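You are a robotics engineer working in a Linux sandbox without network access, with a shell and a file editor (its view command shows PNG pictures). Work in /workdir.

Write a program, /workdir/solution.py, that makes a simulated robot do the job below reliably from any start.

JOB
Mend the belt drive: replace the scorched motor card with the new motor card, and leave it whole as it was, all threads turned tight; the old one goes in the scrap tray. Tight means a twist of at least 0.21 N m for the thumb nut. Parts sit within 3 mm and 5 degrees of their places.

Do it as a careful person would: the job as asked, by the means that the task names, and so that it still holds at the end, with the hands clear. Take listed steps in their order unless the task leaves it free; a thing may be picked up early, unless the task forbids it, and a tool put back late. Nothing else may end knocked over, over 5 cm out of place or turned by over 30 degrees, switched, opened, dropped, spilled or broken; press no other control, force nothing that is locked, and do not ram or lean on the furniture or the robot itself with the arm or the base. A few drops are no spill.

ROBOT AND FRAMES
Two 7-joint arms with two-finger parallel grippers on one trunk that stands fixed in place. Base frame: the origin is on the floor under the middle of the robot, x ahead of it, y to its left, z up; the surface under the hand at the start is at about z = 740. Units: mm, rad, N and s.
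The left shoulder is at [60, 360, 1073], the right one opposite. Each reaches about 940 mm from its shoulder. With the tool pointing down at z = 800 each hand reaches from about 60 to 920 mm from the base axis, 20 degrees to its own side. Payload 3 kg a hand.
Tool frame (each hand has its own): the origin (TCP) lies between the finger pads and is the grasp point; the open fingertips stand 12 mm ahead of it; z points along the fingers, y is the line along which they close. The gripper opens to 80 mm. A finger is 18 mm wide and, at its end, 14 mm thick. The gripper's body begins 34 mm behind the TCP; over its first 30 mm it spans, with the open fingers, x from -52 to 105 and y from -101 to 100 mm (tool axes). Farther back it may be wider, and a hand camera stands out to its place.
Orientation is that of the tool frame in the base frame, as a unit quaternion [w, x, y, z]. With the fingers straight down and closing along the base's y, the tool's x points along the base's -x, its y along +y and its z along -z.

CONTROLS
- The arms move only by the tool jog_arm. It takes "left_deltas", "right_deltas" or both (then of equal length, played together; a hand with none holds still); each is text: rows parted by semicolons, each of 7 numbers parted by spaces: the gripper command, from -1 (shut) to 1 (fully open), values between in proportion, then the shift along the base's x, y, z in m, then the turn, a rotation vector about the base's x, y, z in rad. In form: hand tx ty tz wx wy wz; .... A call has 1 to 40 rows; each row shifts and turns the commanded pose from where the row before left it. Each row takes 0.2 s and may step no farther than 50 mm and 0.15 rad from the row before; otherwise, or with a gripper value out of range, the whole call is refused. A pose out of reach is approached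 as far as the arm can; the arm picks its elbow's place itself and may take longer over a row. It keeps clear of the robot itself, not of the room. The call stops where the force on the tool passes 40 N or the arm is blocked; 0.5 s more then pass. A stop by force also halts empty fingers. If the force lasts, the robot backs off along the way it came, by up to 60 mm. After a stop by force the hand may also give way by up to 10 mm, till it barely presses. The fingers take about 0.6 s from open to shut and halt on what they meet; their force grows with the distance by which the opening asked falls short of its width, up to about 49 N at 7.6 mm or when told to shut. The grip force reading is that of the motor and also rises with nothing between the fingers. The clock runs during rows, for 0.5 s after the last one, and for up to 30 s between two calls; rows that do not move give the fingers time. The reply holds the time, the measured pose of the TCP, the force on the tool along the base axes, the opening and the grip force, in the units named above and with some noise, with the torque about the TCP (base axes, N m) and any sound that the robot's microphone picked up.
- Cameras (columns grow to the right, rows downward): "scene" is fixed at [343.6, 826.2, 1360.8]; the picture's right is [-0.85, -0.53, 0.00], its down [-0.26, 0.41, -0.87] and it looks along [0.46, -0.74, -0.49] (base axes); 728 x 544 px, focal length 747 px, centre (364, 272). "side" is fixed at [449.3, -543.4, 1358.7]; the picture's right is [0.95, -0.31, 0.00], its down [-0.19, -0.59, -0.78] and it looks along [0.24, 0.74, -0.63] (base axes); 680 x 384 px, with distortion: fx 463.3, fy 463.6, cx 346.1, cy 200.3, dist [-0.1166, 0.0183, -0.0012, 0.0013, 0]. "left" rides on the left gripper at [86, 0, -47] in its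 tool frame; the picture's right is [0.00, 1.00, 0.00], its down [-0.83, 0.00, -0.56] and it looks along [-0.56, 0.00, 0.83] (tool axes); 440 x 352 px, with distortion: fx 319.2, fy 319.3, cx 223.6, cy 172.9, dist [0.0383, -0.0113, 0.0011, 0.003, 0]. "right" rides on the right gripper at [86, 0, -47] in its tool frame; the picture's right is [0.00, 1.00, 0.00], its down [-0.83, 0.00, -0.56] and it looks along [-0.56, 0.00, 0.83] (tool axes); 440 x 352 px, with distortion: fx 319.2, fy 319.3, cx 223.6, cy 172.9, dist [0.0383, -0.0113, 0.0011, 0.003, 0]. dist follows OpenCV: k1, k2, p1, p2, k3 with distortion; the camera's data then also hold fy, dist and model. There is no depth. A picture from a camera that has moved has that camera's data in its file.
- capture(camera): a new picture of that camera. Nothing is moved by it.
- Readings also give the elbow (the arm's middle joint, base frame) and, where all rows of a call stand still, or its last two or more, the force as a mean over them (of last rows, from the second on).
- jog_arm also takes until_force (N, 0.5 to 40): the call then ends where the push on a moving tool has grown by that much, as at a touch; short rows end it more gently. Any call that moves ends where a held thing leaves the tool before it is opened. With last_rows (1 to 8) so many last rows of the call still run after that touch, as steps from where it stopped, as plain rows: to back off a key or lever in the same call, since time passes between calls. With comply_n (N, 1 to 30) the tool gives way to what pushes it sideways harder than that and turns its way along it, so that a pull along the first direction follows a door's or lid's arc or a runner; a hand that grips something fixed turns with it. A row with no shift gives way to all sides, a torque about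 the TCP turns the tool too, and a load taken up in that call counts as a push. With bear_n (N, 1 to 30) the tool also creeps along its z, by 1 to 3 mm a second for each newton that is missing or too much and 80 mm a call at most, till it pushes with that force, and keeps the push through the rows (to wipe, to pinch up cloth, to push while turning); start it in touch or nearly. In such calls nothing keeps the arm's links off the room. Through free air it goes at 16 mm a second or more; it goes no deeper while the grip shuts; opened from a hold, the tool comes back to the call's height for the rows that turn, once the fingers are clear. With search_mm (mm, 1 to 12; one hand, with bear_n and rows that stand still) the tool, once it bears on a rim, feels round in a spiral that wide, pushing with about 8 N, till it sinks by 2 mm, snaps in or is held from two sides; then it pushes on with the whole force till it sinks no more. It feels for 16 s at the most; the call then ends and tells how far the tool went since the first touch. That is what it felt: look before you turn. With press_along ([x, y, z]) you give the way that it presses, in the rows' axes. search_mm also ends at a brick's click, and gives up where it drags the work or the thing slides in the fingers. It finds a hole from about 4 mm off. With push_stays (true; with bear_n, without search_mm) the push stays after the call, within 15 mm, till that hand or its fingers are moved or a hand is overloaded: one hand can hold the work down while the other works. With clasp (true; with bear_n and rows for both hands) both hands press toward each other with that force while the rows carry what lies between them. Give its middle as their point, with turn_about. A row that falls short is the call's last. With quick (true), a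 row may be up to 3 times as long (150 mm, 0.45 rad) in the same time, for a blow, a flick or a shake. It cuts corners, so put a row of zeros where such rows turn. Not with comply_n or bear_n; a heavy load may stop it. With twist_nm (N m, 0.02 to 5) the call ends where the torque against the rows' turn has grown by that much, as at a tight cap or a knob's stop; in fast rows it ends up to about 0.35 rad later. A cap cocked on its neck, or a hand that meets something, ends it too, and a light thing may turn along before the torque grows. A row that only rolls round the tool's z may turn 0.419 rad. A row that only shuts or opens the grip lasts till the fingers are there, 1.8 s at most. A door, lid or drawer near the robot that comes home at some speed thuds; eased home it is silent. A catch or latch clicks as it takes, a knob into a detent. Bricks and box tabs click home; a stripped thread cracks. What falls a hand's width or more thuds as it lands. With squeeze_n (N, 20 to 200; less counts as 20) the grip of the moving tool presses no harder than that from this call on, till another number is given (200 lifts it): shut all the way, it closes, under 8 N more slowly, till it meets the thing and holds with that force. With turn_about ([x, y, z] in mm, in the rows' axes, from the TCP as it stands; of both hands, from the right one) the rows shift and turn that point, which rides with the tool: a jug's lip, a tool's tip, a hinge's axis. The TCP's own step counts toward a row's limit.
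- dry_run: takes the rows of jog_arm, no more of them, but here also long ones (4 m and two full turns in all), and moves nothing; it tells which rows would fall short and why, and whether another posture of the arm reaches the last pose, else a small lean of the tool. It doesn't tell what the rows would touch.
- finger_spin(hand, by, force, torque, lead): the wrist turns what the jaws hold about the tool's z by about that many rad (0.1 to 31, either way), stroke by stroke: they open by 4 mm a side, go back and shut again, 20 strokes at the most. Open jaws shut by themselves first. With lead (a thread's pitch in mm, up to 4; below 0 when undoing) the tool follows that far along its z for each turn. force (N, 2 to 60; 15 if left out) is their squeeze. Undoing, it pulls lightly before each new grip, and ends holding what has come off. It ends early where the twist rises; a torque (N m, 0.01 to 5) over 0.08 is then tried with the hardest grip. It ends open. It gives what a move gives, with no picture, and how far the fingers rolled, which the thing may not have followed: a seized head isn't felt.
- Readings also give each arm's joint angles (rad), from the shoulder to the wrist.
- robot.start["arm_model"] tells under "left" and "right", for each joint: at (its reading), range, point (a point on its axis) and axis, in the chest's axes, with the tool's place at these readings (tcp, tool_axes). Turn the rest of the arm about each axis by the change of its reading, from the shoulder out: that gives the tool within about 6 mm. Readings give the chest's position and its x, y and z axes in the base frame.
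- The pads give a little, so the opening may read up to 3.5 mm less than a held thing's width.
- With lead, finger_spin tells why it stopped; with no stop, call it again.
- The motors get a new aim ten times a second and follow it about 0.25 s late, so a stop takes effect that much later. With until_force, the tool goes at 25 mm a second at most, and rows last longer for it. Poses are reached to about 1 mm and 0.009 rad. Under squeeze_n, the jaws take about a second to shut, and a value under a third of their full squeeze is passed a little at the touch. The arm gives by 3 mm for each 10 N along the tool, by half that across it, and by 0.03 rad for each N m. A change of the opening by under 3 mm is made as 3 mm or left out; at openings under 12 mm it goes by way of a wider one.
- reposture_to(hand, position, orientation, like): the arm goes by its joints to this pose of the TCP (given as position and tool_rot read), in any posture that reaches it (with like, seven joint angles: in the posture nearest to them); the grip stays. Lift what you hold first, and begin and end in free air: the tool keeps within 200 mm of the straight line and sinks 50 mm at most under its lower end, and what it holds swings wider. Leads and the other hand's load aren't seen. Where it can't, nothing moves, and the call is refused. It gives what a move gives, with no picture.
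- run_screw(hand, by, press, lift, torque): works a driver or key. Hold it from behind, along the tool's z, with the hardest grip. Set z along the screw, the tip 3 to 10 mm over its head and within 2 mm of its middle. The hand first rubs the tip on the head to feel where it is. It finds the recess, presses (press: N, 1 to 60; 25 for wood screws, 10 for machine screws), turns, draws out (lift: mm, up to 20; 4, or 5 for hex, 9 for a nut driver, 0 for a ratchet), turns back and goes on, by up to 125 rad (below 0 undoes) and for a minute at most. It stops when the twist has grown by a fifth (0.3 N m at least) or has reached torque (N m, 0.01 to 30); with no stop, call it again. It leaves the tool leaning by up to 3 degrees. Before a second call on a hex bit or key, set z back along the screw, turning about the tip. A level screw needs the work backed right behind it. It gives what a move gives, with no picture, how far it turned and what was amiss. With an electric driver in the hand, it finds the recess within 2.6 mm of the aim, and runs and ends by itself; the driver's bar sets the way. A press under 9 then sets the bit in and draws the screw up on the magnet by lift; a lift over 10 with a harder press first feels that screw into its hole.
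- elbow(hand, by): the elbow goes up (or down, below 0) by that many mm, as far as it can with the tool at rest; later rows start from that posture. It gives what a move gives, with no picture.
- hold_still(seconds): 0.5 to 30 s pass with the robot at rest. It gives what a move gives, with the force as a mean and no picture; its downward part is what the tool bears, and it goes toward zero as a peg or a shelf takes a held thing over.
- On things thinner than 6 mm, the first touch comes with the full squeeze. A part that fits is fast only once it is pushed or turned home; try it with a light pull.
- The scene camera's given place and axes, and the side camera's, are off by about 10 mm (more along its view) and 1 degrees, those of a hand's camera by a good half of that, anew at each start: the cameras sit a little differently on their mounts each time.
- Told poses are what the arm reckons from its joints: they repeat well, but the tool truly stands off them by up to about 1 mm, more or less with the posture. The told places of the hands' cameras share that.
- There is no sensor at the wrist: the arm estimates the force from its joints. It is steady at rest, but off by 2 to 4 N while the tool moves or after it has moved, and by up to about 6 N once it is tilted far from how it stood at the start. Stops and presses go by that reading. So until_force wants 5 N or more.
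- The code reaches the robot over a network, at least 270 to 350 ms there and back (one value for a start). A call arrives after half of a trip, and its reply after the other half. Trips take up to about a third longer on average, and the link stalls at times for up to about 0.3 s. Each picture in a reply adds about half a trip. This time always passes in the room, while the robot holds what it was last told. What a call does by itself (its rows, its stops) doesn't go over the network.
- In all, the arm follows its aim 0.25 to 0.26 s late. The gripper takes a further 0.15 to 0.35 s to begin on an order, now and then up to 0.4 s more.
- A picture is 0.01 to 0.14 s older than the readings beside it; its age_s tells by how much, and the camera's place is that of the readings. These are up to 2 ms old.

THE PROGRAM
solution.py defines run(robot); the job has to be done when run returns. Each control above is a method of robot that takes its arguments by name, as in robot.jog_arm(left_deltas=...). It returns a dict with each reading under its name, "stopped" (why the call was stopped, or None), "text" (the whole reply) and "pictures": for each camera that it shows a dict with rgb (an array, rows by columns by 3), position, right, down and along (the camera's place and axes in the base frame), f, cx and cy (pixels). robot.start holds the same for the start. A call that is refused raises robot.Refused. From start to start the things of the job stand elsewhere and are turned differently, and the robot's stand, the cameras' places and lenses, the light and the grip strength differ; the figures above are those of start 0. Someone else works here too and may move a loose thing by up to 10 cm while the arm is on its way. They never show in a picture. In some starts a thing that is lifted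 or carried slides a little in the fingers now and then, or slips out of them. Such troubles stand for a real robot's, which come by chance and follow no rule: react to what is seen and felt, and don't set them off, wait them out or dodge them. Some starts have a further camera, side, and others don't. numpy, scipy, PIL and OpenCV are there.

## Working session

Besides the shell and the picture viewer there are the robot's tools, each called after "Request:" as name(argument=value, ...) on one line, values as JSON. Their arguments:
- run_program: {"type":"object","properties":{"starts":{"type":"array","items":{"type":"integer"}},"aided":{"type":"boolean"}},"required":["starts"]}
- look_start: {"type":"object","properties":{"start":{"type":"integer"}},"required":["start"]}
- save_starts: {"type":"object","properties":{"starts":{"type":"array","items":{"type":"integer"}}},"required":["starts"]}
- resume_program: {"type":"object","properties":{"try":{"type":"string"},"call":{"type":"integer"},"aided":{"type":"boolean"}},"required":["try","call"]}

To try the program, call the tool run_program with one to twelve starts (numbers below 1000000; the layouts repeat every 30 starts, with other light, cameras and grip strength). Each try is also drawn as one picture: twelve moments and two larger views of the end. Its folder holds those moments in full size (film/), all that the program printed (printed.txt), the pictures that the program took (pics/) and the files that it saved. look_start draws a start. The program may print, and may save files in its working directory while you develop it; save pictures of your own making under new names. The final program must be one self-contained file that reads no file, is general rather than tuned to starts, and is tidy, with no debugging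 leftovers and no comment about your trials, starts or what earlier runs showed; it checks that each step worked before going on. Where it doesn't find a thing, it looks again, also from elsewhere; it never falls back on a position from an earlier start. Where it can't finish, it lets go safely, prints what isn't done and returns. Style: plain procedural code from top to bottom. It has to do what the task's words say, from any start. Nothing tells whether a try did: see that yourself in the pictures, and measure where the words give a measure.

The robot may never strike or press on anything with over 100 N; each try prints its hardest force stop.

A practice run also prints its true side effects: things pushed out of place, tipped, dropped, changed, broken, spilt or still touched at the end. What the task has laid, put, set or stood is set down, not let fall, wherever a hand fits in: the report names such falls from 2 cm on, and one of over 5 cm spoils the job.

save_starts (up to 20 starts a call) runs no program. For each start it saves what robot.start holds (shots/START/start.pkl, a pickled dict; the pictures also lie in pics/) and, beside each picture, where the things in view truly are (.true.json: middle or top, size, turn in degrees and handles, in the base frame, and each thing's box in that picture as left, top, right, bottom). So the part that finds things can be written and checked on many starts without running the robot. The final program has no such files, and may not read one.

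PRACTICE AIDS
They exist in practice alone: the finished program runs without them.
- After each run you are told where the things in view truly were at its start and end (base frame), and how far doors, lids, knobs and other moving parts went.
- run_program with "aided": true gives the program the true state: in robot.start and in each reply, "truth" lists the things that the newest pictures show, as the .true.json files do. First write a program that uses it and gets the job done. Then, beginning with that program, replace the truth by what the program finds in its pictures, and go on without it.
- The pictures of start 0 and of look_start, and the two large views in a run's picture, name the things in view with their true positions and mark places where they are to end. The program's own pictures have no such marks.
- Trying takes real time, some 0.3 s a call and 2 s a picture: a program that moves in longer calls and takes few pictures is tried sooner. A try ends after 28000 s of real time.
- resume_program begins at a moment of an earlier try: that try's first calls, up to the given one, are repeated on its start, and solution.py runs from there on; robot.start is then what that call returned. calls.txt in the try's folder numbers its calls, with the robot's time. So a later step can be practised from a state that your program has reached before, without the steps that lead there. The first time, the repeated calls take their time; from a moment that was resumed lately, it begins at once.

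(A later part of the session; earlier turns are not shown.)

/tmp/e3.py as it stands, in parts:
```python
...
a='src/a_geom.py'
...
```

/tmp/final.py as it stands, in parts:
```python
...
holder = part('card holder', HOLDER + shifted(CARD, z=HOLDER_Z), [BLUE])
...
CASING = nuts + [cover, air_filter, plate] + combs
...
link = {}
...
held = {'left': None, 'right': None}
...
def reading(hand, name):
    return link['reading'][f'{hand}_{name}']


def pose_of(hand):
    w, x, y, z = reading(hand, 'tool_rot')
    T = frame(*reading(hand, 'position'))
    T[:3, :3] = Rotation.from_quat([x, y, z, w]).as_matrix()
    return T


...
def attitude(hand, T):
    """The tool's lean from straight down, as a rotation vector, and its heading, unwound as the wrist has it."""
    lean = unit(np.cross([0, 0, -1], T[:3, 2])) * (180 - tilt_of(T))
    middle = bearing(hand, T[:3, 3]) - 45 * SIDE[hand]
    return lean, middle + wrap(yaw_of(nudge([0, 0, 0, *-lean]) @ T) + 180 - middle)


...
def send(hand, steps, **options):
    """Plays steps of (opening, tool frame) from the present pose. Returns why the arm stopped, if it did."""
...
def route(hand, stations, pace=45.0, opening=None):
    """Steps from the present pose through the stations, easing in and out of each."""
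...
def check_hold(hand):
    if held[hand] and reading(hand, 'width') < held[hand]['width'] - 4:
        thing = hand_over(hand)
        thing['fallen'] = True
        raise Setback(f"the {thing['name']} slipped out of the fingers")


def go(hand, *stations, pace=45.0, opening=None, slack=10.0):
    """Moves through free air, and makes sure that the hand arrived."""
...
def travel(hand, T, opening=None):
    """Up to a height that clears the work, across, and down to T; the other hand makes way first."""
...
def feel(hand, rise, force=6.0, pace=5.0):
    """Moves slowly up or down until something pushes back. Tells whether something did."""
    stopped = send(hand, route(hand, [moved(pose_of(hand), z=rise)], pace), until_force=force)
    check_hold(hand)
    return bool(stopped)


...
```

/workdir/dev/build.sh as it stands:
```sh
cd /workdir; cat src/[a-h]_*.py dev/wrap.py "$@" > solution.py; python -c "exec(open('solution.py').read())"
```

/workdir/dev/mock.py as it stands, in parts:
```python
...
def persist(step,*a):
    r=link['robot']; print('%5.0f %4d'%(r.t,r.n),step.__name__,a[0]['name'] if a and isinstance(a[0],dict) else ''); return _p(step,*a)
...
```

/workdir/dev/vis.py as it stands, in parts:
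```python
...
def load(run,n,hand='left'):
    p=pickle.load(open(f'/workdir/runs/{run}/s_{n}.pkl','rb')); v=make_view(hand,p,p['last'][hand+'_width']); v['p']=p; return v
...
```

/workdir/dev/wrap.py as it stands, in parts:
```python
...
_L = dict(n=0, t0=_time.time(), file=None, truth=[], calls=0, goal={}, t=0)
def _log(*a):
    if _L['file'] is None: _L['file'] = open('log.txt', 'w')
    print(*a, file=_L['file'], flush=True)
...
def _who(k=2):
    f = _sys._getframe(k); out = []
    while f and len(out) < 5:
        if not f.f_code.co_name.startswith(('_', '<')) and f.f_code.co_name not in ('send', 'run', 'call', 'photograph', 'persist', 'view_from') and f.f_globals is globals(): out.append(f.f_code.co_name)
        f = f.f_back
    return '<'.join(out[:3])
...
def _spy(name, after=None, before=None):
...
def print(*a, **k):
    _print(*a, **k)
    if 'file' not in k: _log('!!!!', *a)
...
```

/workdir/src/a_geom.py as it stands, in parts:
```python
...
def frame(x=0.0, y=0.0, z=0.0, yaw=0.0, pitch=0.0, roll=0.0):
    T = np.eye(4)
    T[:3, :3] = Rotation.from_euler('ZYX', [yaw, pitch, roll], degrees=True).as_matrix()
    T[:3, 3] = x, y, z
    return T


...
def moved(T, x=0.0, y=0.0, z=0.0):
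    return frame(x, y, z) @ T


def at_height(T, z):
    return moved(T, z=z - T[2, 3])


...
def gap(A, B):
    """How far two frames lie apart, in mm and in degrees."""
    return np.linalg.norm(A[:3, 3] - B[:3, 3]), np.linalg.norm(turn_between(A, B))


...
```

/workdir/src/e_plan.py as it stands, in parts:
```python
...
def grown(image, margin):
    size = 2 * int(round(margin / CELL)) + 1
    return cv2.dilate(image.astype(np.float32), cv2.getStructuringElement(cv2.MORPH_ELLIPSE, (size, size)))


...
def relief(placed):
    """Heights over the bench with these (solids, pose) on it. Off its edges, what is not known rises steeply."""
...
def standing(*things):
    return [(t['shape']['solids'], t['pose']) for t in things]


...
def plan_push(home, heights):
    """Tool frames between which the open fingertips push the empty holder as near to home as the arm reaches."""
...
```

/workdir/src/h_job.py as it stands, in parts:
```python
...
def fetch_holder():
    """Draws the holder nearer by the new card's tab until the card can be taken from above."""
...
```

Request:
run_program(starts=[108,109,110,111,112,113,114,115,116,117,118,119])

```text
start 108: the program ran to its end; ended at 1198 s after 474 calls; force stops 0; side effects: none; picture: runs/038_start108/film.png
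truly, at the start (base frame, mm): drive chassis middle [743.0, 113.0, 810.0], turned -68.0 degrees; drive cover middle [743.0, 113.0, 842.0], turned -68.0 degrees; motor card middle [800.0, 481.0, 781.0], turned -98.0 degrees; thumb nut middle [714.0, 184.0, 878.0], turned -68.0 degrees; thumb nut middle [772.0, 41.0, 878.0], turned -68.0 degrees; scrap top [840.0, -188.0, 744.0], turned -86.0 degrees; scrap tray middle [840.0, -188.0, 752.0], turned -86.0 degrees
truly, at the end (base frame, mm): drive chassis middle [743.0, 112.0, 810.0], turned -67.0 degrees; drive cover middle [742.0, 113.0, 842.0], turned -68.0 degrees; motor card middle [743.0, 112.0, 791.0], turned -67.0 degrees; thumb nut middle [713.0, 183.0, 878.0], turned -47.0 degrees; thumb nut middle [772.0, 41.0, 878.0], turned -31.0 degrees; scorched motor card middle [860.0, -186.0, 747.0], turned -86.0 degrees; scrap top [840.0, -188.0, 744.0], turned -86.0 degrees; loupe middle [610.0, -630.0, 767.0], turned -90.0 degrees; swab tube middle [618.0, -700.0, 782.0], turned -90.0 degrees; air blower middle [683.0, -635.0, 801.0], turned -90.0 degrees
Setback: the card comb slipped out of the fingers.

start 109: the program ran to its end; ended at 1202 s after 479 calls; force stops 0; side effects: none; picture: runs/038_start109/film.png
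truly, at the start (base frame, mm): drive chassis middle [768.0, 50.0, 810.0], turned -112.0 degrees; drive cover middle [768.0, 50.0, 842.0], turned -112.0 degrees; motor card middle [730.0, 357.0, 781.0], turned -82.0 degrees; thumb nut middle [797.0, 121.0, 878.0], turned -112.0 degrees; thumb nut middle [739.0, -21.0, 878.0], turned -112.0 degrees; scrap top [790.0, -160.0, 744.0], turned 19.0 degrees; scrap tray middle [790.0, -160.0, 752.0], turned 19.0 degrees
truly, at the end (base frame, mm): drive chassis middle [768.0, 49.0, 810.0], turned -112.0 degrees; drive cover middle [768.0, 50.0, 842.0], turned -112.0 degrees; motor card middle [767.0, 49.0, 791.0], turned -112.0 degrees; thumb nut middle [797.0, 121.0, 878.0], turned -123.0 degrees; thumb nut middle [738.0, -22.0, 878.0], turned -101.0 degrees; scorched motor card middle [784.0, -146.0, 747.0], turned 19.0 degrees; scrap top [790.0, -160.0, 744.0], turned 19.0 degrees

start 110: the program ran to its end; ended at 1400 s after 522 calls; force stops 0; side effects: none; picture: runs/038_start110/film.png
truly, at the start (base frame, mm): drive chassis middle [744.0, 124.0, 810.0], turned -135.0 degrees; drive cover middle [744.0, 124.0, 842.0], turned -135.0 degrees; motor card middle [746.0, 358.0, 781.0], turned -57.0 degrees; thumb nut middle [798.0, 178.0, 878.0], turned -135.0 degrees; thumb nut middle [689.0, 70.0, 878.0], turned -135.0 degrees; scrap top [794.0, -203.0, 744.0], turned -53.0 degrees; scrap tray middle [794.0, -203.0, 752.0], turned -53.0 degrees; card holder middle [746.0, 358.0, 752.0], turned -57.0 degrees
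truly, at the end (base frame, mm): drive chassis middle [744.0, 123.0, 810.0], turned -135.0 degrees; drive cover middle [744.0, 122.0, 842.0], turned -135.0 degrees; motor card middle [744.0, 123.0, 791.0], turned -135.0 degrees; thumb nut middle [799.0, 177.0, 878.0], turned -141.0 degrees; thumb nut middle [690.0, 69.0, 878.0], turned -115.0 degrees; scorched motor card middle [810.0, -193.0, 747.0], turned -50.0 degrees; scrap top [794.0, -203.0, 744.0], turned -53.0 degrees; loupe middle [610.0, -730.0, 767.0], turned -90.0 degrees

start 111: the program ran to its end; ended at 1533 s after 596 calls; force stops 0; side effects: none; picture: runs/038_start111/film.png
truly, at the start (base frame, mm): drive chassis middle [772.0, 157.0, 810.0], turned -84.0 degrees; drive cover middle [772.0, 157.0, 842.0], turned -84.0 degrees; motor card middle [951.0, 339.0, 781.0], turned -55.0 degrees; thumb nut middle [763.0, 233.0, 878.0], turned -84.0 degrees; thumb nut middle [780.0, 80.0, 878.0], turned -84.0 degrees; scrap top [823.0, -254.0, 744.0], turned -87.0 degrees; scrap tray middle [823.0, -254.0, 752.0], turned -87.0 degrees
truly, at the end (base frame, mm): drive chassis middle [773.0, 155.0, 810.0], turned -84.0 degrees; drive cover middle [773.0, 155.0, 842.0], turned -84.0 degrees; motor card middle [773.0, 154.0, 791.0], turned -84.0 degrees; thumb nut middle [764.0, 231.0, 878.0], turned -96.0 degrees; thumb nut middle [781.0, 78.0, 878.0], turned -64.0 degrees; scorched motor card middle [841.0, -253.0, 747.0], turned -87.0 degrees; scrap top [823.0, -254.0, 744.0], turned -87.0 degrees
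Setback: the fingers did not get round the new card.
Setback: the card comb is no longer between the fingers.

start 112: the program ran to its end; ended at 1366 s after 526 calls; force stops 0; side effects: none; picture: runs/038_start112/film.png
truly, at the start (base frame, mm): drive chassis middle [822.0, 255.0, 810.0], turned -119.0 degrees; drive cover middle [822.0, 255.0, 842.0], turned -119.0 degrees; motor card middle [942.0, 483.0, 781.0], turned -65.0 degrees; thumb nut middle [859.0, 323.0, 878.0], turned -119.0 degrees; thumb nut middle [784.0, 188.0, 878.0], turned -119.0 degrees; scrap top [810.0, 24.0, 744.0], turned -166.0 degrees
truly, at the end (base frame, mm): drive chassis middle [823.0, 254.0, 810.0], turned -119.0 degrees; drive cover middle [823.0, 253.0, 842.0], turned -119.0 degrees; motor card middle [823.0, 254.0, 791.0], turned -119.0 degrees; thumb nut middle [860.0, 321.0, 878.0], turned -131.0 degrees; thumb nut middle [786.0, 186.0, 878.0], turned -116.0 degrees; scorched motor card middle [829.0, 8.0, 747.0], turned -166.0 degrees; scrap top [810.0, 24.0, 744.0], turned -166.0 degrees; loupe middle [660.0, -630.0, 767.0], turned -90.0 degrees

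start 113: the program ran to its end; ended at 1660 s after 625 calls; force stops 0; side effects: none; picture: runs/038_start113/film.png
truly, at the start (base frame, mm): drive chassis middle [690.0, 129.0, 810.0], turned -127.0 degrees; drive cover middle [690.0, 129.0, 842.0], turned -127.0 degrees; motor card middle [857.0, 279.0, 781.0], turned -93.0 degrees; thumb nut middle [737.0, 190.0, 878.0], turned -127.0 degrees; thumb nut middle [644.0, 67.0, 878.0], turned -127.0 degrees; scrap top [781.0, -160.0, 744.0], turned 72.0 degrees; scrap tray middle [781.0, -160.0, 752.0], turned 72.0 degrees; card holder middle [857.0, 279.0, 752.0], turned -93.0 degrees
truly, at the end (base frame, mm): drive chassis middle [688.0, 127.0, 810.0], turned -126.0 degrees; drive cover middle [689.0, 127.0, 842.0], turned -127.0 degrees; motor card middle [688.0, 127.0, 791.0], turned -126.0 degrees; thumb nut middle [734.0, 189.0, 878.0], turned -123.0 degrees; thumb nut middle [643.0, 65.0, 878.0], turned -118.0 degrees; scorched motor card middle [801.0, -165.0, 747.0], turned -108.0 degrees; scrap top [781.0, -160.0, 744.0], turned 72.0 degrees
Setback: the card comb slipped out of the fingers.
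Setback: the card comb is not yet fit to be taken.
Setback: the card comb is no longer between the fingers.

start 114: the program ran to its end; ended at 1333 s after 536 calls; force stops 0; side effects: none; picture: runs/038_start114/film.png
truly, at the start (base frame, mm): drive chassis middle [687.0, 68.0, 810.0], turned -79.0 degrees; drive cover middle [687.0, 68.0, 842.0], turned -79.0 degrees; motor card middle [912.0, 406.0, 781.0], turned -122.0 degrees; brake card middle [658.0, 62.0, 791.0], turned -79.0 degrees; thumb nut middle [672.0, 143.0, 878.0], turned -79.0 degrees; thumb nut middle [702.0, -8.0, 878.0], turned -79.0 degrees; scrap top [785.0, -222.0, 744.0], turned -107.0 degrees; scrap tray middle [785.0, -222.0, 752.0], turned -107.0 degrees
truly, at the end (base frame, mm): drive chassis middle [688.0, 68.0, 810.0], turned -79.0 degrees; drive cover middle [688.0, 68.0, 842.0], turned -79.0 degrees; motor card middle [688.0, 68.0, 791.0], turned -79.0 degrees; brake card middle [658.0, 62.0, 791.0], turned -79.0 degrees; thumb nut middle [673.0, 143.0, 878.0], turned -61.0 degrees; thumb nut middle [703.0, -8.0, 878.0], turned -62.0 degrees; scorched motor card middle [804.0, -229.0, 747.0], turned -105.0 degrees; scrap top [785.0, -222.0, 744.0], turned -107.0 degrees; loupe middle [610.0, -680.0, 767.0], turned -90.0 degrees; swab tube middle [618.0, -750.0, 782.0], turned -90.0 degrees

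start 115: the program ran to its end; ended at 1315 s after 521 calls; force stops 0; side effects: none; picture: runs/038_start115/film.png
truly, at the start (base frame, mm): drive chassis middle [729.0, 76.0, 810.0], turned -55.0 degrees; drive cover middle [729.0, 76.0, 842.0], turned -55.0 degrees; motor card middle [829.0, 305.0, 781.0], turned -73.0 degrees; thumb nut middle [685.0, 139.0, 878.0], turned -55.0 degrees; thumb nut middle [773.0, 12.0, 878.0], turned -55.0 degrees; scrap top [765.0, -191.0, 744.0], turned -55.0 degrees; scrap tray middle [765.0, -191.0, 752.0], turned -55.0 degrees
truly, at the end (base frame, mm): drive chassis middle [728.0, 75.0, 810.0], turned -54.0 degrees; drive cover middle [729.0, 75.0, 842.0], turned -55.0 degrees; motor card middle [728.0, 75.0, 791.0], turned -54.0 degrees; thumb nut middle [683.0, 138.0, 878.0], turned -58.0 degrees; thumb nut middle [774.0, 13.0, 878.0], turned -29.0 degrees; scorched motor card middle [782.0, -179.0, 747.0], turned -56.0 degrees; scrap top [765.0, -191.0, 744.0], turned -55.0 degrees; loupe middle [610.0, -680.0, 767.0], turned -90.0 degrees; swab tube middle [618.0, -750.0, 782.0], turned -90.0 degrees
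Setback: the card comb is no longer between the fingers.

start 116: the program ran to its end; ended at 1426 s after 549 calls; force stops 1, the hardest at 40 N; side effects: none; picture: runs/038_start116/film.png
truly, at the start (base frame, mm): drive chassis middle [752.0, 233.0, 810.0], turned -96.0 degrees; drive cover middle [752.0, 233.0, 842.0], turned -96.0 degrees; motor card middle [913.0, 255.0, 781.0], turned -110.0 degrees; thumb nut middle [759.0, 310.0, 878.0], turned -96.0 degrees; thumb nut middle [744.0, 156.0, 878.0], turned -96.0 degrees; scrap top [809.0, -51.0, 744.0], turned 44.0 degrees; scrap tray middle [809.0, -51.0, 752.0], turned 44.0 degrees
truly, at the end (base frame, mm): drive chassis middle [752.0, 234.0, 810.0], turned -95.0 degrees; drive cover middle [752.0, 235.0, 842.0], turned -96.0 degrees; motor card middle [752.0, 234.0, 791.0], turned -95.0 degrees; thumb nut middle [759.0, 311.0, 878.0], turned -87.0 degrees; thumb nut middle [744.0, 157.0, 878.0], turned -138.0 degrees; scorched motor card middle [808.0, -79.0, 747.0], turned -135.0 degrees; scrap top [810.0, -51.0, 744.0], turned 44.0 degrees

start 117: the program ran to its end; ended at 1335 s after 545 calls; force stops 0; side effects: none; picture: runs/038_start117/film.png
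truly, at the start (base frame, mm): drive chassis middle [712.0, 152.0, 810.0], turned -81.0 degrees; drive cover middle [712.0, 152.0, 842.0], turned -81.0 degrees; motor card middle [723.0, 501.0, 781.0], turned -53.0 degrees; thumb nut middle [700.0, 228.0, 878.0], turned -81.0 degrees; thumb nut middle [723.0, 76.0, 878.0], turned -81.0 degrees; scrap top [874.0, -139.0, 744.0], turned -124.0 degrees
truly, at the end (base frame, mm): drive chassis middle [712.0, 155.0, 810.0], turned -82.0 degrees; drive cover middle [713.0, 154.0, 842.0], turned -82.0 degrees; motor card middle [712.0, 155.0, 791.0], turned -82.0 degrees; thumb nut middle [702.0, 231.0, 878.0], turned -70.0 degrees; thumb nut middle [723.0, 79.0, 878.0], turned -56.0 degrees; scorched motor card middle [879.0, -167.0, 747.0], turned -122.0 degrees; scrap top [874.0, -139.0, 744.0], turned -124.0 degrees; loupe middle [610.0, -630.0, 767.0], turned -90.0 degrees; swab tube middle [618.0, -700.0, 782.0], turned -90.0 degrees; air blower middle [683.0, -635.0, 801.0], turned -90.0 degrees

start 118: the program ran to its end; ended at 1262 s after 475 calls; force stops 0; side effects: none; picture: runs/038_start118/film.png
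truly, at the start (base frame, mm): drive chassis middle [738.0, 157.0, 810.0], turned -81.0 degrees; drive cover middle [738.0, 157.0, 842.0], turned -81.0 degrees; motor card middle [749.0, 441.0, 781.0], turned -84.0 degrees; thumb nut middle [725.0, 233.0, 878.0], turned -81.0 degrees; thumb nut middle [751.0, 81.0, 878.0], turned -81.0 degrees; scrap top [793.0, -94.0, 744.0], turned -59.0 degrees; scrap tray middle [793.0, -94.0, 752.0], turned -59.0 degrees
truly, at the end (base frame, mm): drive chassis middle [738.0, 157.0, 810.0], turned -81.0 degrees; drive cover middle [739.0, 157.0, 842.0], turned -81.0 degrees; motor card middle [738.0, 156.0, 791.0], turned -81.0 degrees; thumb nut middle [726.0, 233.0, 878.0], turned -84.0 degrees; thumb nut middle [751.0, 81.0, 878.0], turned -81.0 degrees; scorched motor card middle [809.0, -84.0, 747.0], turned -61.0 degrees; scrap top [793.0, -94.0, 744.0], turned -59.0 degrees; loupe middle [610.0, -630.0, 767.0], turned -90.0 degrees; swab tube middle [618.0, -700.0, 782.0], turned -90.0 degrees; air blower middle [683.0, -635.0, 801.0], turned -90.0 degrees

start 119: the program ran to its end; ended at 1457 s after 554 calls; force stops 1, the hardest at 40 N; side effects: none; picture: runs/038_start119/film.png
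truly, at the start (base frame, mm): drive chassis middle [750.0, 130.0, 810.0], turned -147.0 degrees; drive cover middle [750.0, 130.0, 842.0], turned -147.0 degrees; motor card middle [954.0, 237.0, 781.0], turned -116.0 degrees; thumb nut middle [815.0, 171.0, 878.0], turned -147.0 degrees; thumb nut middle [685.0, 88.0, 878.0], turned -147.0 degrees; scrap top [803.0, -217.0, 744.0], turned -129.0 degrees; scrap tray middle [803.0, -217.0, 752.0], turned -129.0 degrees
truly, at the end (base frame, mm): drive chassis middle [749.0, 127.0, 810.0], turned -148.0 degrees; drive cover middle [749.0, 127.0, 842.0], turned -147.0 degrees; motor card middle [749.0, 127.0, 791.0], turned -148.0 degrees; thumb nut middle [814.0, 168.0, 878.0], turned -147.0 degrees; thumb nut middle [684.0, 86.0, 878.0], turned -125.0 degrees; scorched motor card middle [808.0, -242.0, 747.0], turned -129.0 degrees; scrap top [803.0, -217.0, 744.0], turned -129.0 degrees
Setback: the card comb slipped out of the fingers.
```

```bash
cd /workdir; cp solution.py dev/final_run038.py; ls runs/038_start116 runs/038_start116/film; ls runs/038_start116/pics | wc -l; ls runs/038_start116/pics | tail -6; for s in 116 119; do grep -n -i 'stop\|40' runs/038_start$s/calls.txt | grep -iv ' s jog_arm$\| s capture$' | head; done; tail -5 runs/038_start116/calls.txt; cat runs/038_start116/printed.txt | head
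```

```text
runs/038_start116:
calls.txt
film
film.png
pics
printed.txt
solution.py

runs/038_start116/film:
00_0s.png
01_75s.png
02_120s.png
03_174s.png
04_251s.png
05_350s.png
06_435s.png
07_609s.png
08_850s.png
09_1051s.png
10_1231s.png
11_1426s.png
236
588_left.json
588_left.png
592_left.json
592_left.png
602_left.json
602_left.png
545 1415.2 s jog_arm
546 1419.5 s jog_arm
547 1420.0 s capture
548 1424.0 s jog_arm
549 1425.2 s jog_arm
```

```bash
cd /workdir && cat > /tmp/v2.py <<'E'
import cv2,numpy as np
ims=[]
for s in range(108,120):
    im=cv2.imread(f'/workdir/runs/038_start{s}/film.png'); im=im[600:,:640]
    im=cv2.resize(im[:,40:600],None,fx=0.8,fy=0.8,interpolation=cv2.INTER_AREA); cv2.putText(im,str(s),(8,24),0,.8,(0,0,255),2); ims.append(im)
cv2.imwrite('/workdir/v/a.png',np.vstack([np.hstack(ims[i:i+4]) for i in (0,4,8)]))
E
python /tmp/v2.py
```

```text
(no output)
```

View /workdir/v/a.png

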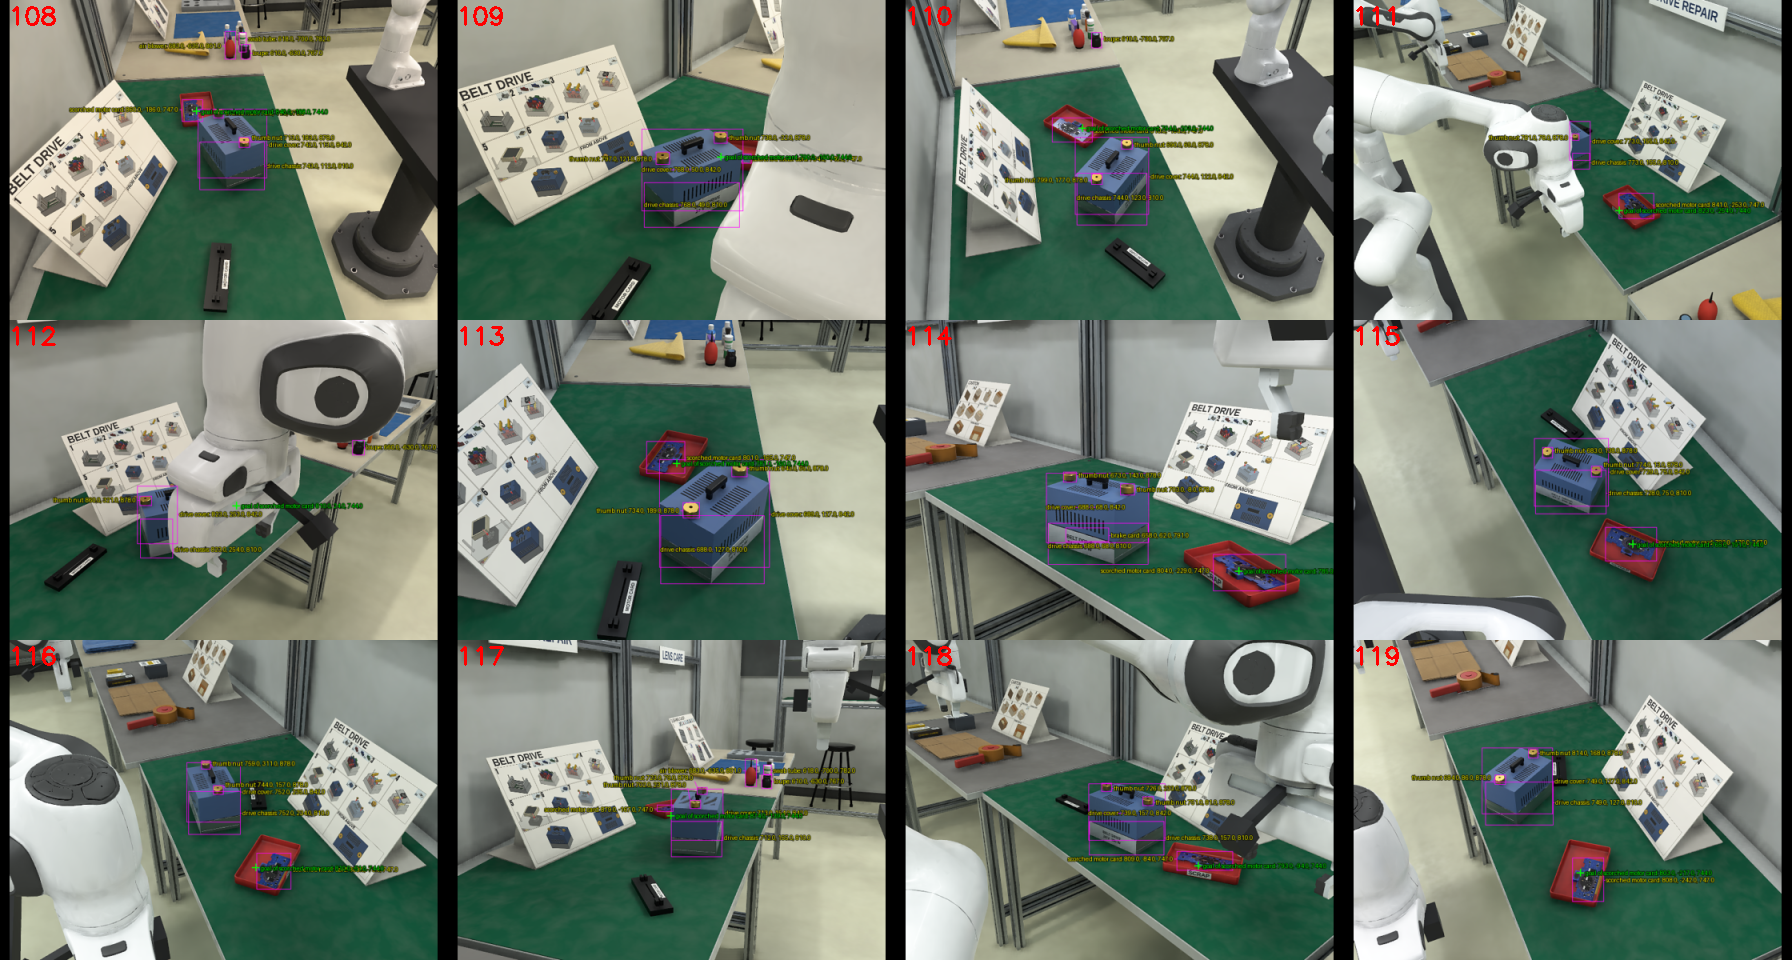

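```bash
cd /workdir && for s in 116 119; do tail -48 runs/038_start$s/calls.txt | awk '{printf "%s:%s:%s ", $1,$2,substr($4,1,3)}'; echo; ls runs/038_start$s/pics/*.png | tail -12 | xargs -n1 basename | tr '\n' ' '; echo; done; cat > /tmp/v3.py <<'E'
import cv2,numpy as np,glob,json
rows=[]
for s in (116,119):
    F=sorted(glob.glob(f'/workdir/runs/038_start{s}/pics/*.png'))[-10:-2]
    ims=[]
    for f in F:
        im=cv2.imread(f); im=cv2.resize(im,(330,264)); j=json.load(open(f[:-4]+'.json'))
        cv2.putText(im,'%d %s %s'%(s,f.split('/')[-1][:3],np.round(j['position']).astype(int)),(4,16),0,.45,(0,255,255),1); ims.append(im)
    rows+= [np.hstack(ims[:4]),np.hstack(ims[4:])]
cv2.imwrite('/workdir/v/a.png',np.vstack(rows))
E
python /tmp/v3.py; for r in 032_start89 036_start104; do echo $r; grep 'l return_holder\|feel<return_holder' runs/$r/log.txt | cut -c1-175; done
```

```text
502:1313.1:jog 503:1315.2:jog 504:1315.7:cap 505:1319.9:jog 506:1320.3:cap 507:1323.7:jog 508:1328.9:jog 509:1330.0:jog 510:1333.8:jog 511:1335.8:jog 512:1338.7:jog 513:1339.1:cap 514:1342.4:jog 515:1347.6:jog 516:1348.6:jog 517:1353.1:jog 518:1355.0:jog 519:1358.2:jog 520:1358.6:cap 521:1360.5:jog 522:1360.9:cap 523:1364.2:jog 524:1369.3:jog 525:1370.4:jog 526:1373.6:jog 527:1375.5:jog 528:1378.5:jog 529:1378.9:cap 530:1380.9:jog 531:1381.3:cap 532:1385.4:jog 533:1385.8:cap 534:1389.7:jog 535:1391.3:jog 536:1395.4:jog 537:1395.8:cap 538:1397.5:jog 539:1399.4:jog 540:1402.2:jog 541:1406.1:jog 542:1409.4:jog 543:1412.1:jog 544:1413.9:jog 545:1415.2:jog 546:1419.5:jog 547:1420.0:cap 548:1424.0:jog 549:1425.2:jog 
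524_left.png 529_left.png 558_left.png 560_left.png 567_left.png 574_left.png 576_left.png 584_left.png 586_left.png 588_left.png 592_left.png 602_left.png 
507:1311.0:jog 508:1316.1:jog 509:1320.2:jog 510:1325.0:jog 511:1327.9:jog 512:1329.0:jog 513:1345.2:fin 514:1358.2:fin 515:1360.1:jog 516:1361.3:jog 517:1366.0:jog 518:1366.4:cap 519:1370.0:jog 520:1370.4:cap 521:1373.8:jog 522:1379.1:jog 523:1380.2:jog 524:1384.6:jog 525:1386.5:jog 526:1389.6:jog 527:1390.0:cap 528:1393.5:jog 529:1398.8:jog 530:1399.9:jog 531:1404.1:jog 532:1406.0:jog 533:1408.9:jog 534:1409.2:cap 535:1411.0:jog 536:1411.3:cap 537:1415.3:jog 538:1415.7:cap 539:1419.2:jog 540:1420.6:jog 541:1424.7:jog 542:1425.0:cap 543:1426.7:jog 544:1428.6:jog 545:1430.4:jog 546:1436.0:jog 547:1439.7:jog 548:1442.4:jog 549:1444.1:jog 550:1445.2:jog 551:1450.4:jog 552:1450.8:cap 553:1455.7:jog 554:1456.8:jog 
529_left.png 536_left.png 538_left.png 547_left.png 576_left.png 578_left.png 586_left.png 593_left.png 595_left.png 597_left.png 601_left.png 611_left.png 
032_start89
#525 1334/2239 l feel<return_holder [787.7, 268.0, 754.6] y-21 l20 e 0.0 0.5 5.7|-0.1 -0.1 -0.1 F -2 2 3 Tz 0.1 w 79.6 0.3 j-6 54 13 -5 ['stopped in row 21 (left hand): FORCE,
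#527 1339/2243 l return_holder [844.5, 260.8, 758.1] y-20 l20 e -46.6 7.4 1.0|0.3 0.2 -0.0 F -2 -0 2 Tz 0.14 w 79.6 0.0 j-4 63 14 -7 ['stopped in row 17 (left hand): the force
#532 1353/2252 l feel<return_holder [824.6, 249.5, 754.8] y-12 l20 e 0.3 -0.5 5.9|0.1 -0.0 0.1 F -1 1 3 Tz 0.02 w 79.6 0.1 j0 59 9 5 ['stopped in row 21 (left hand): FORCE, as
#534 1358/2256 l return_holder [891.3, 245.6, 757.5] y-13 l20 e -0.0 0.5 0.0|-0.1 0.1 -0.5 F -5 1 2 Tz 0.03 w 79.6 0.1 j2 75 11 -1 
036_start104
#481 1253/2404 l feel<return_holder [792.5, 335.4, 754.3] y-25 l20 e -0.1 0.6 5.4|0.0 0.1 -0.0 F -2 -3 1 Tz 0.31 w 79.6 0.1 j-14 55 17 -20 ['stopped in row 21 (left hand): FOR
#483 1257/2409 l return_holder [824.9, 326.7, 756.2] y-25 l20 e -60.2 12.1 -1.0|0.2 0.0 0.2 F -3 -2 2 Tz 0.26 w 79.6 0.1 j-12 60 17 -20 ['stopped in row 11 (left hand): the fo
#488 1271/2423 l feel<return_holder [808.4, 327.4, 754.5] y-25 l20 e -0.6 0.0 5.6|-0.1 0.0 -0.0 F -3 -2 2 Tz 0.21 w 79.6 0.7 j-12 57 16 -21 ['stopped in row 22 (left hand): FO
#490 1277/2431 l return_holder [884.4, 313.8, 756.2] y-25 l20 e -0.7 -0.8 -0.7|0.3 0.1 0.0 F -3 0 1 Tz 0.22 w 79.6 0.0 j-7 72 15 -22 
```

View /workdir/v/a.png

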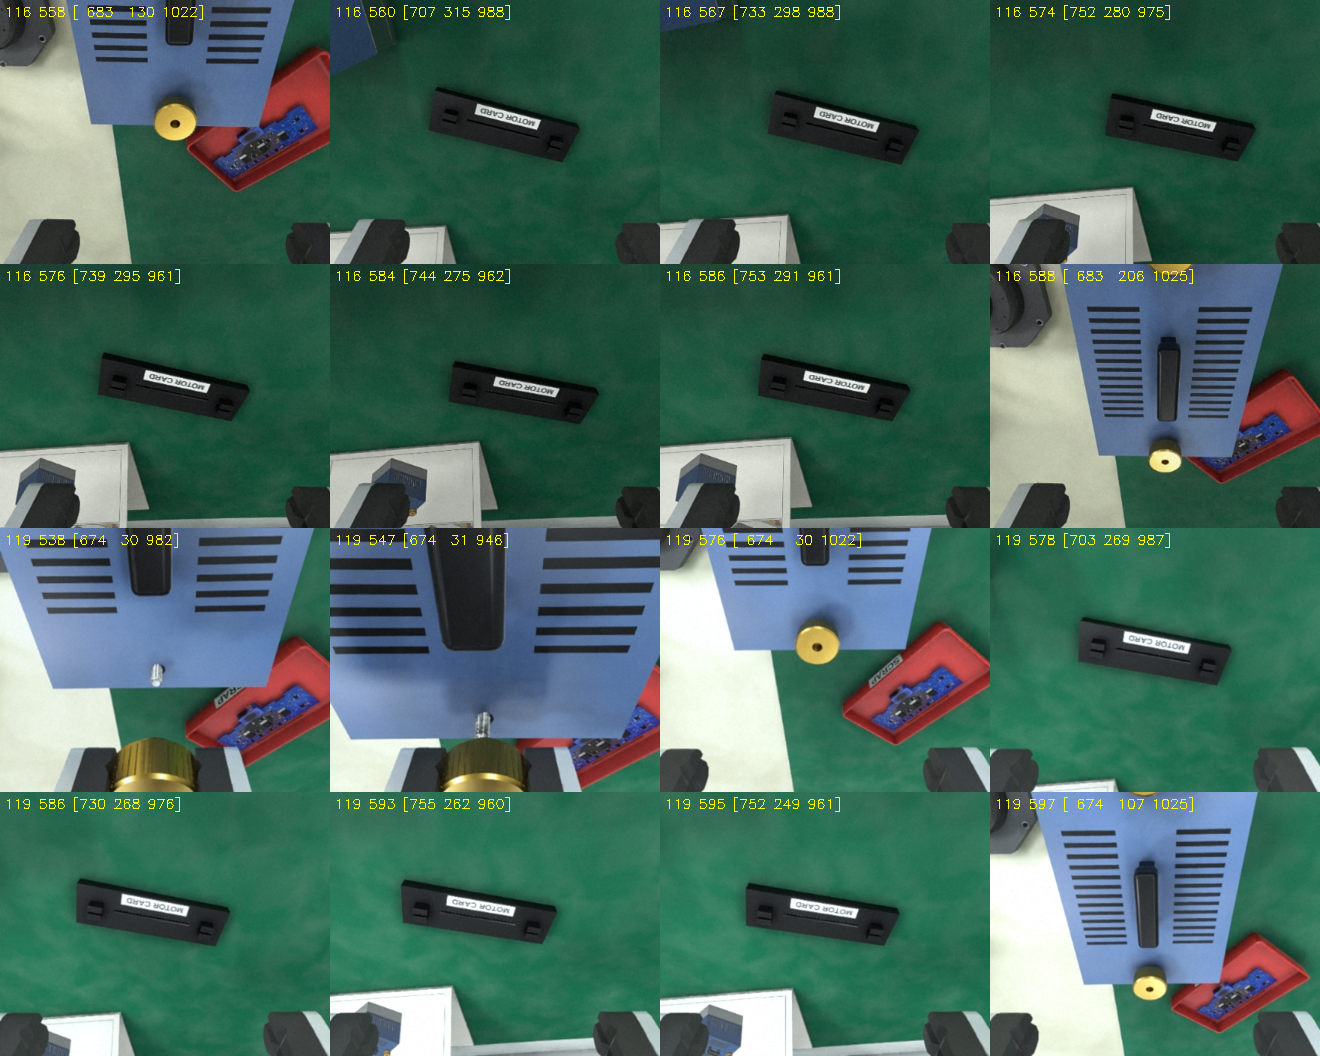

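```bash
cd /workdir && cat > /tmp/v4.py <<'E'
import cv2,numpy as np,glob,json,sys
s,a,b=map(int,sys.argv[1:4])
F=sorted(glob.glob(f'/workdir/runs/038_start{s}/pics/*.png')); print(len(F)); F=F[a:b]
ims=[]
for f in F:
    im=cv2.imread(f); im=cv2.resize(im,(220,176),interpolation=cv2.INTER_AREA)
    cv2.putText(im,f.split('/')[-1][:5],(4,14),0,.45,(0,255,255),1); ims.append(im)
while len(ims)%7: ims.append(ims[0]*0)
cv2.imwrite(sys.argv[4],np.vstack([np.hstack(ims[i:i+7]) for i in range(0,len(ims),7)]))
E
python /tmp/v4.py 111 50 78 v/a.png; python /tmp/v4.py 113 60 109 v/b.png
```

```text
128
136
```

View /workdir/v/a.png

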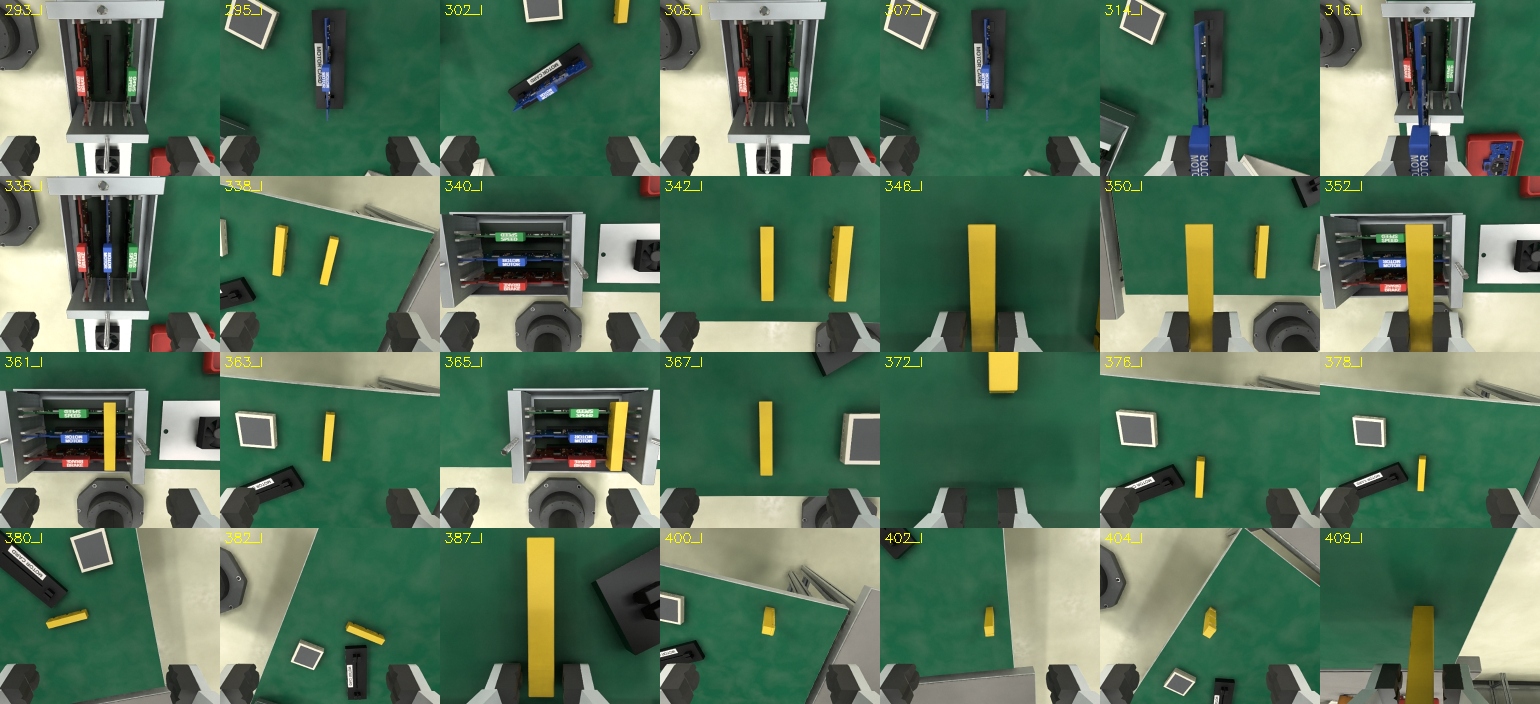

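View /workdir/v/b.png

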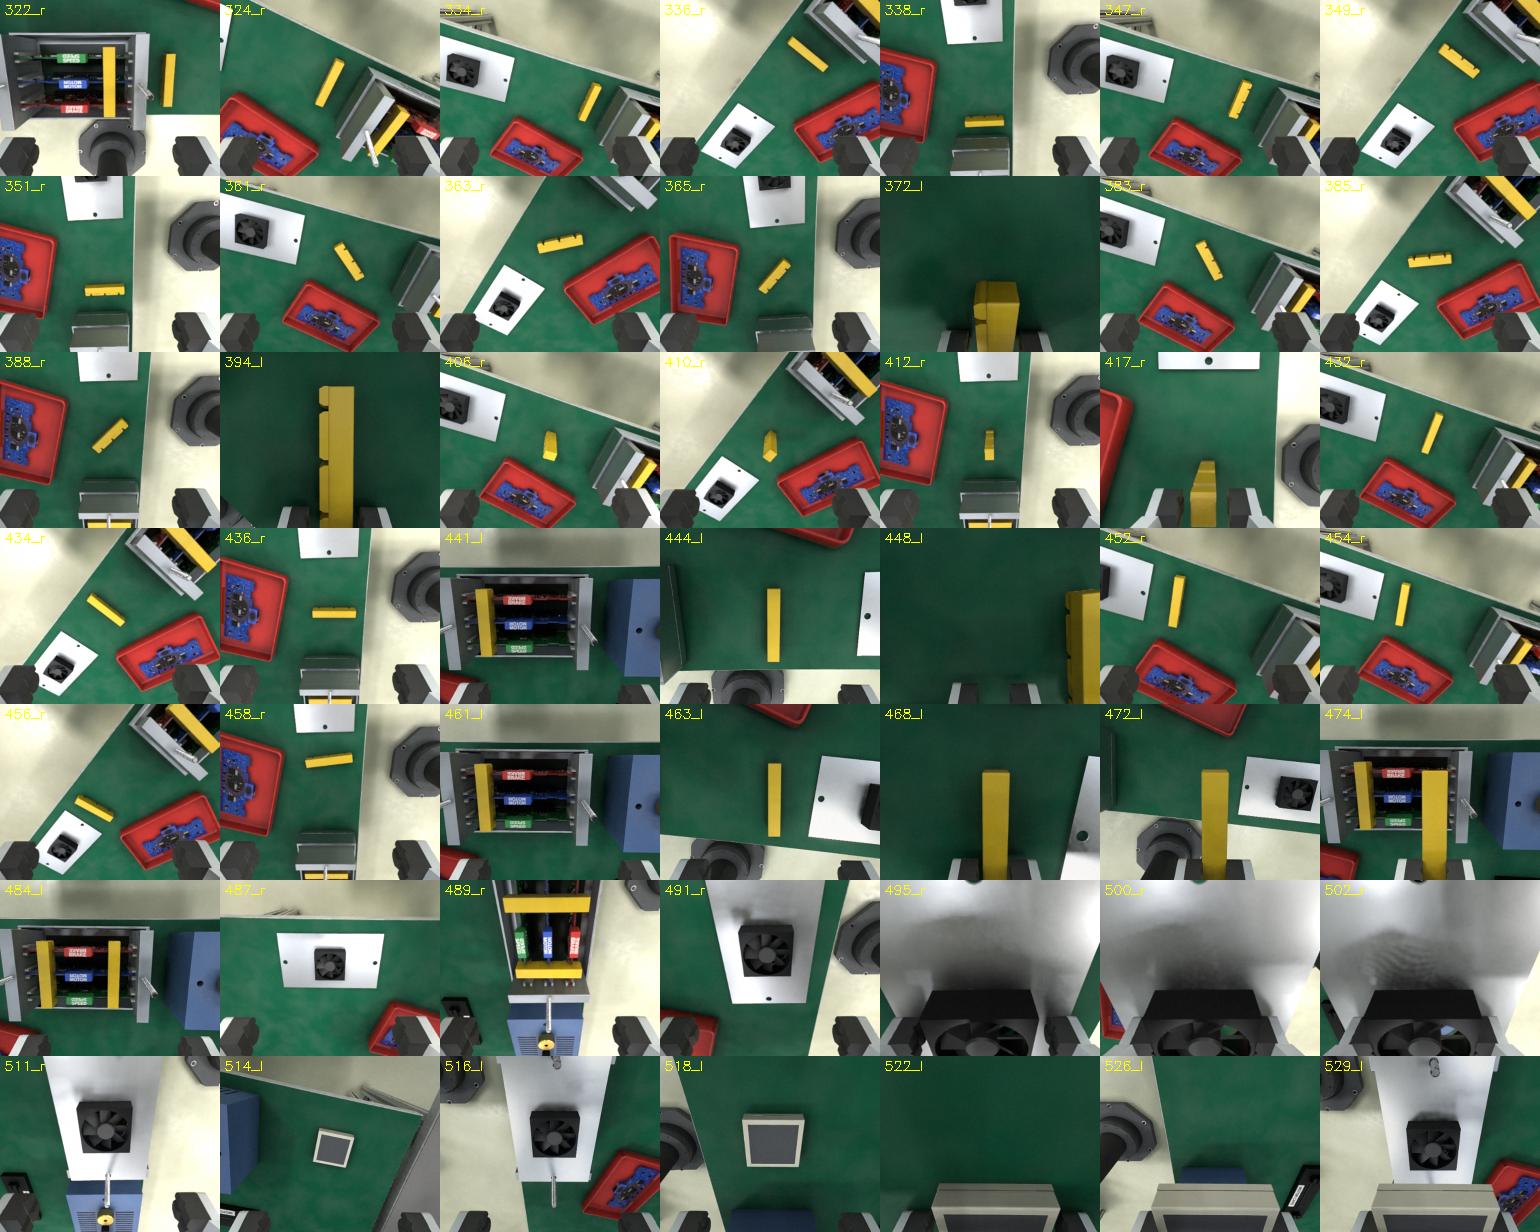

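```bash
cd /workdir && cat > dev/e18.py <<'E'
import os as _os
_S = int(_os.getcwd().split('start')[-1])
_PLAN = {96: [('scorched card', 'lifted')], 97: [('scorched card', 'guided')], 98: [('scorched card', 0.5)], 99: [('scorched card', 0.75)],
         101: [('new card', 'over')], 102: [('new card', 'entry')], 111: [('new card', 0.6)],
         104: [('fan plate', 'guided'), ('fan plate', 'over')], 105: [('cover', 'over')],
         112: [('card comb', 'lifted'), ('card comb', 'entry')], 116: [('air filter', 'lifted'), ('air filter', 'over')],
         119: [('cover', 'lifted'), ('fan plate', 'lifted'), ('scorched card', 0.3)]}.get(_S, [])
def _drop(hand, when):
    if held[hand] and _PLAN and _PLAN[0] == (held[hand]['thing']['name'], when):
        _log('DROP', _PLAN.pop(0))
        send(hand, [(min(held[hand]['width'] + 10, 80), pose_of(hand))]); send(hand, [(0, pose_of(hand))]); check_hold(hand)
def _after_lift(r, hand, guided):
    _drop(hand, 'lifted')
    if _PLAN and _PLAN[0][0] == held[hand]['thing']['name'] and isinstance(_PLAN[0][1], float):
        to = tray if held[hand]['thing'] is old_card else drive
        go(hand, moved(pose_of(hand), *(_PLAN[0][1] * (to['pose'] - pose_of(hand)))[:2, 3]))
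        _drop(hand, _PLAN[0][1])
_spy('lift', _after_lift)
_spy('feel', lambda r, hand, *a, **k: _who(3).startswith('lift') and _drop(hand, 'guided'))
def _lower(hand, target, carrier, *a, **k): _L['carrier'] = carrier
_spy('lower', before=_lower)
_spy('measure_grasp', lambda r, hand: _who(3).startswith('lower') and _L['carrier'] and _drop(hand, 'over'))
_spy('settle', lambda r, hand, *a, **k: _who(3).startswith('lower') and _L['carrier'] and _drop(hand, 'entry'))
def _push_test(k):
    if 'drawn' not in holder: return
    home = holder.setdefault('home', moved(holder['pose'], *-holder['drawn']))
    start, end = plan_push(home, grown(relief(standing(drive, tray)), 10))
    if start is None: return
    z, rise = [(3, 0), (1.5, 0), (2.5, 2.5)][(k + _S) % 3]
    travel('left', moved(start, z=25), 80)
    feel('left', start[2, 3] - 8 - pose_of('left')[2, 3], pace=1.6)
    go('left', moved(pose_of('left'), z=z))
    s = send('left', route('left', [at_height(end, pose_of('left')[2, 3] + rise)], 2), until_force=12)
    _log('PUSH', z, rise, 'lean %.0f' % np.linalg.norm(attitude('left', start)[0]), 'went %.0f of %.0f' % (gap(start, pose_of('left'))[0], gap(start, end)[0]), reading('left', 'ft_force'), s and ('40N' if 'its limit' in link['reading']['text'] else 'stop'))
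    holder['pose'] = moved(holder['pose'], *(pose_of('left') - start)[:2, 3]) @ frame(y=-16)
    go('left', moved(pose_of('left'), *(start - end)[:2, 3] * 0.1, 30), pace=10)
    fetch_holder()
def _run(robot):
    link.update(robot=robot, reading=robot.start)
    steps = [(survey,), (set_up,), (fetch_holder,)] + [(_push_test, k) for k in range(2 if _S in (104, 105, 116) else 3)] + [(allot_parking,)] + [(park, t) for t in CASING]
    steps += [(scrap_old_card,), (fit_new_card,)] + [(refit, t) for t in CASING[:1:-1]]
    for step in steps:
        if not persist(*step): print('FAILED', step[0].__name__); break
        if not _PLAN: print('recovered at', step[0].__name__); break
    persist(withdraw)
E
sh dev/build.sh dev/e18.py; sed -n 1,30p dev/mock.py | head -40
```

```text
# kinematic mock: catches Python errors in the flow
import sys,glob,pickle,os
src=''.join(open(f).read() for f in sorted(glob.glob('/workdir/src/[a-h]_*.py'))); exec(compile(src,'src','exec'))
_w=open('/workdir/dev/wrap.py').read(); exec(_w[_w.index('def _apply_state'):_w.index('def _restore')])
run_name=sys.argv[1] if len(sys.argv)>1 else '014_start0'
PIC=pickle.load(open(f'/workdir/runs/{run_name}/p001.pkl','rb'))['pic']
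class R:
    class Refused(Exception): pass
    def __init__(s):
        s.T={h:idle_pose(h) for h in SIDE}; s.w={h:80 for h in SIDE}; s.j={h:0.0 for h in SIDE}; s.t=0; s.n=0; s.start=s.read(None)
    def read(s,stopped):
        r=dict(stopped=stopped,text='snap',time_s=s.t)
        for h,T in s.T.items():
            x,y,z,w=Rotation.from_matrix(T[:3,:3]).as_quat()
            r.update({h+'_position':list(T[:3,3]),h+'_tool_rot':[w,x,y,z],h+'_width':s.w[h],h+'_joint angles':[0]*6+[np.radians(s.j[h])],h+'_ft_force':[0,0,0],h+'_torque':[0,0,0],h+'_finger_force':30})
        return r
    def jog_arm(s,**k):
        h='left' if 'left_deltas' in k else 'right'; rows=[list(map(float,r.split())) for r in k[h+'_deltas'].split(';')]; assert len(rows)<=40
        s.n+=1; s.t+=0.9
        if k.get('until_force')==6 and sys._getframe(3).f_code.co_name=='lower': return s.read('force')
        for g,*d in rows:
            d=np.array(d); assert np.linalg.norm(d[:3])<=.0501 and abs(g)<=1,(d,g)
            roll=abs(d[3:]@s.T[h][:3,2])/max(np.linalg.norm(d[3:]),1e-9)>.999
            assert np.linalg.norm(d[3:])<=(.419 if roll else .1501),d
            s.T[h]=moved(turned(s.T[h],np.degrees(d[3:])),*d[:3]*1000); s.j[h]+=np.degrees(d[5]); s.t+=.2
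            if spare_reach(h,s.T[h])<0 and not roll: print('   out of reach',h,s.T[h][:3,3].round(),round(spare_reach(h,s.T[h])),sys._getframe(3).f_code.co_name)
            w=(g+1)*40
            if w<1 and s.w[h]>(held[h]['thing']['width'] if held[h] else -1)+.01:
                f=sys._getframe(); w=0
                while f:
Traceback (most recent call last):
  File "<string>", line 1, in <module>
    exec(open('solution.py').read())
    ~~~~^^^^^^^^^^^^^^^^^^^^^^^^^^^^
  File "<string>", line 2169, in <module>
ValueError: invalid literal for int() with base 10: '/workdir'
```

```bash
cd /workdir && sed -i "s/^_S = .*/_S = int(_os.getcwd().split('start')[-1]) if 'start' in _os.getcwd() else 0/" dev/e18.py && sh dev/build.sh dev/e18.py && echo built
```

```text
built
```

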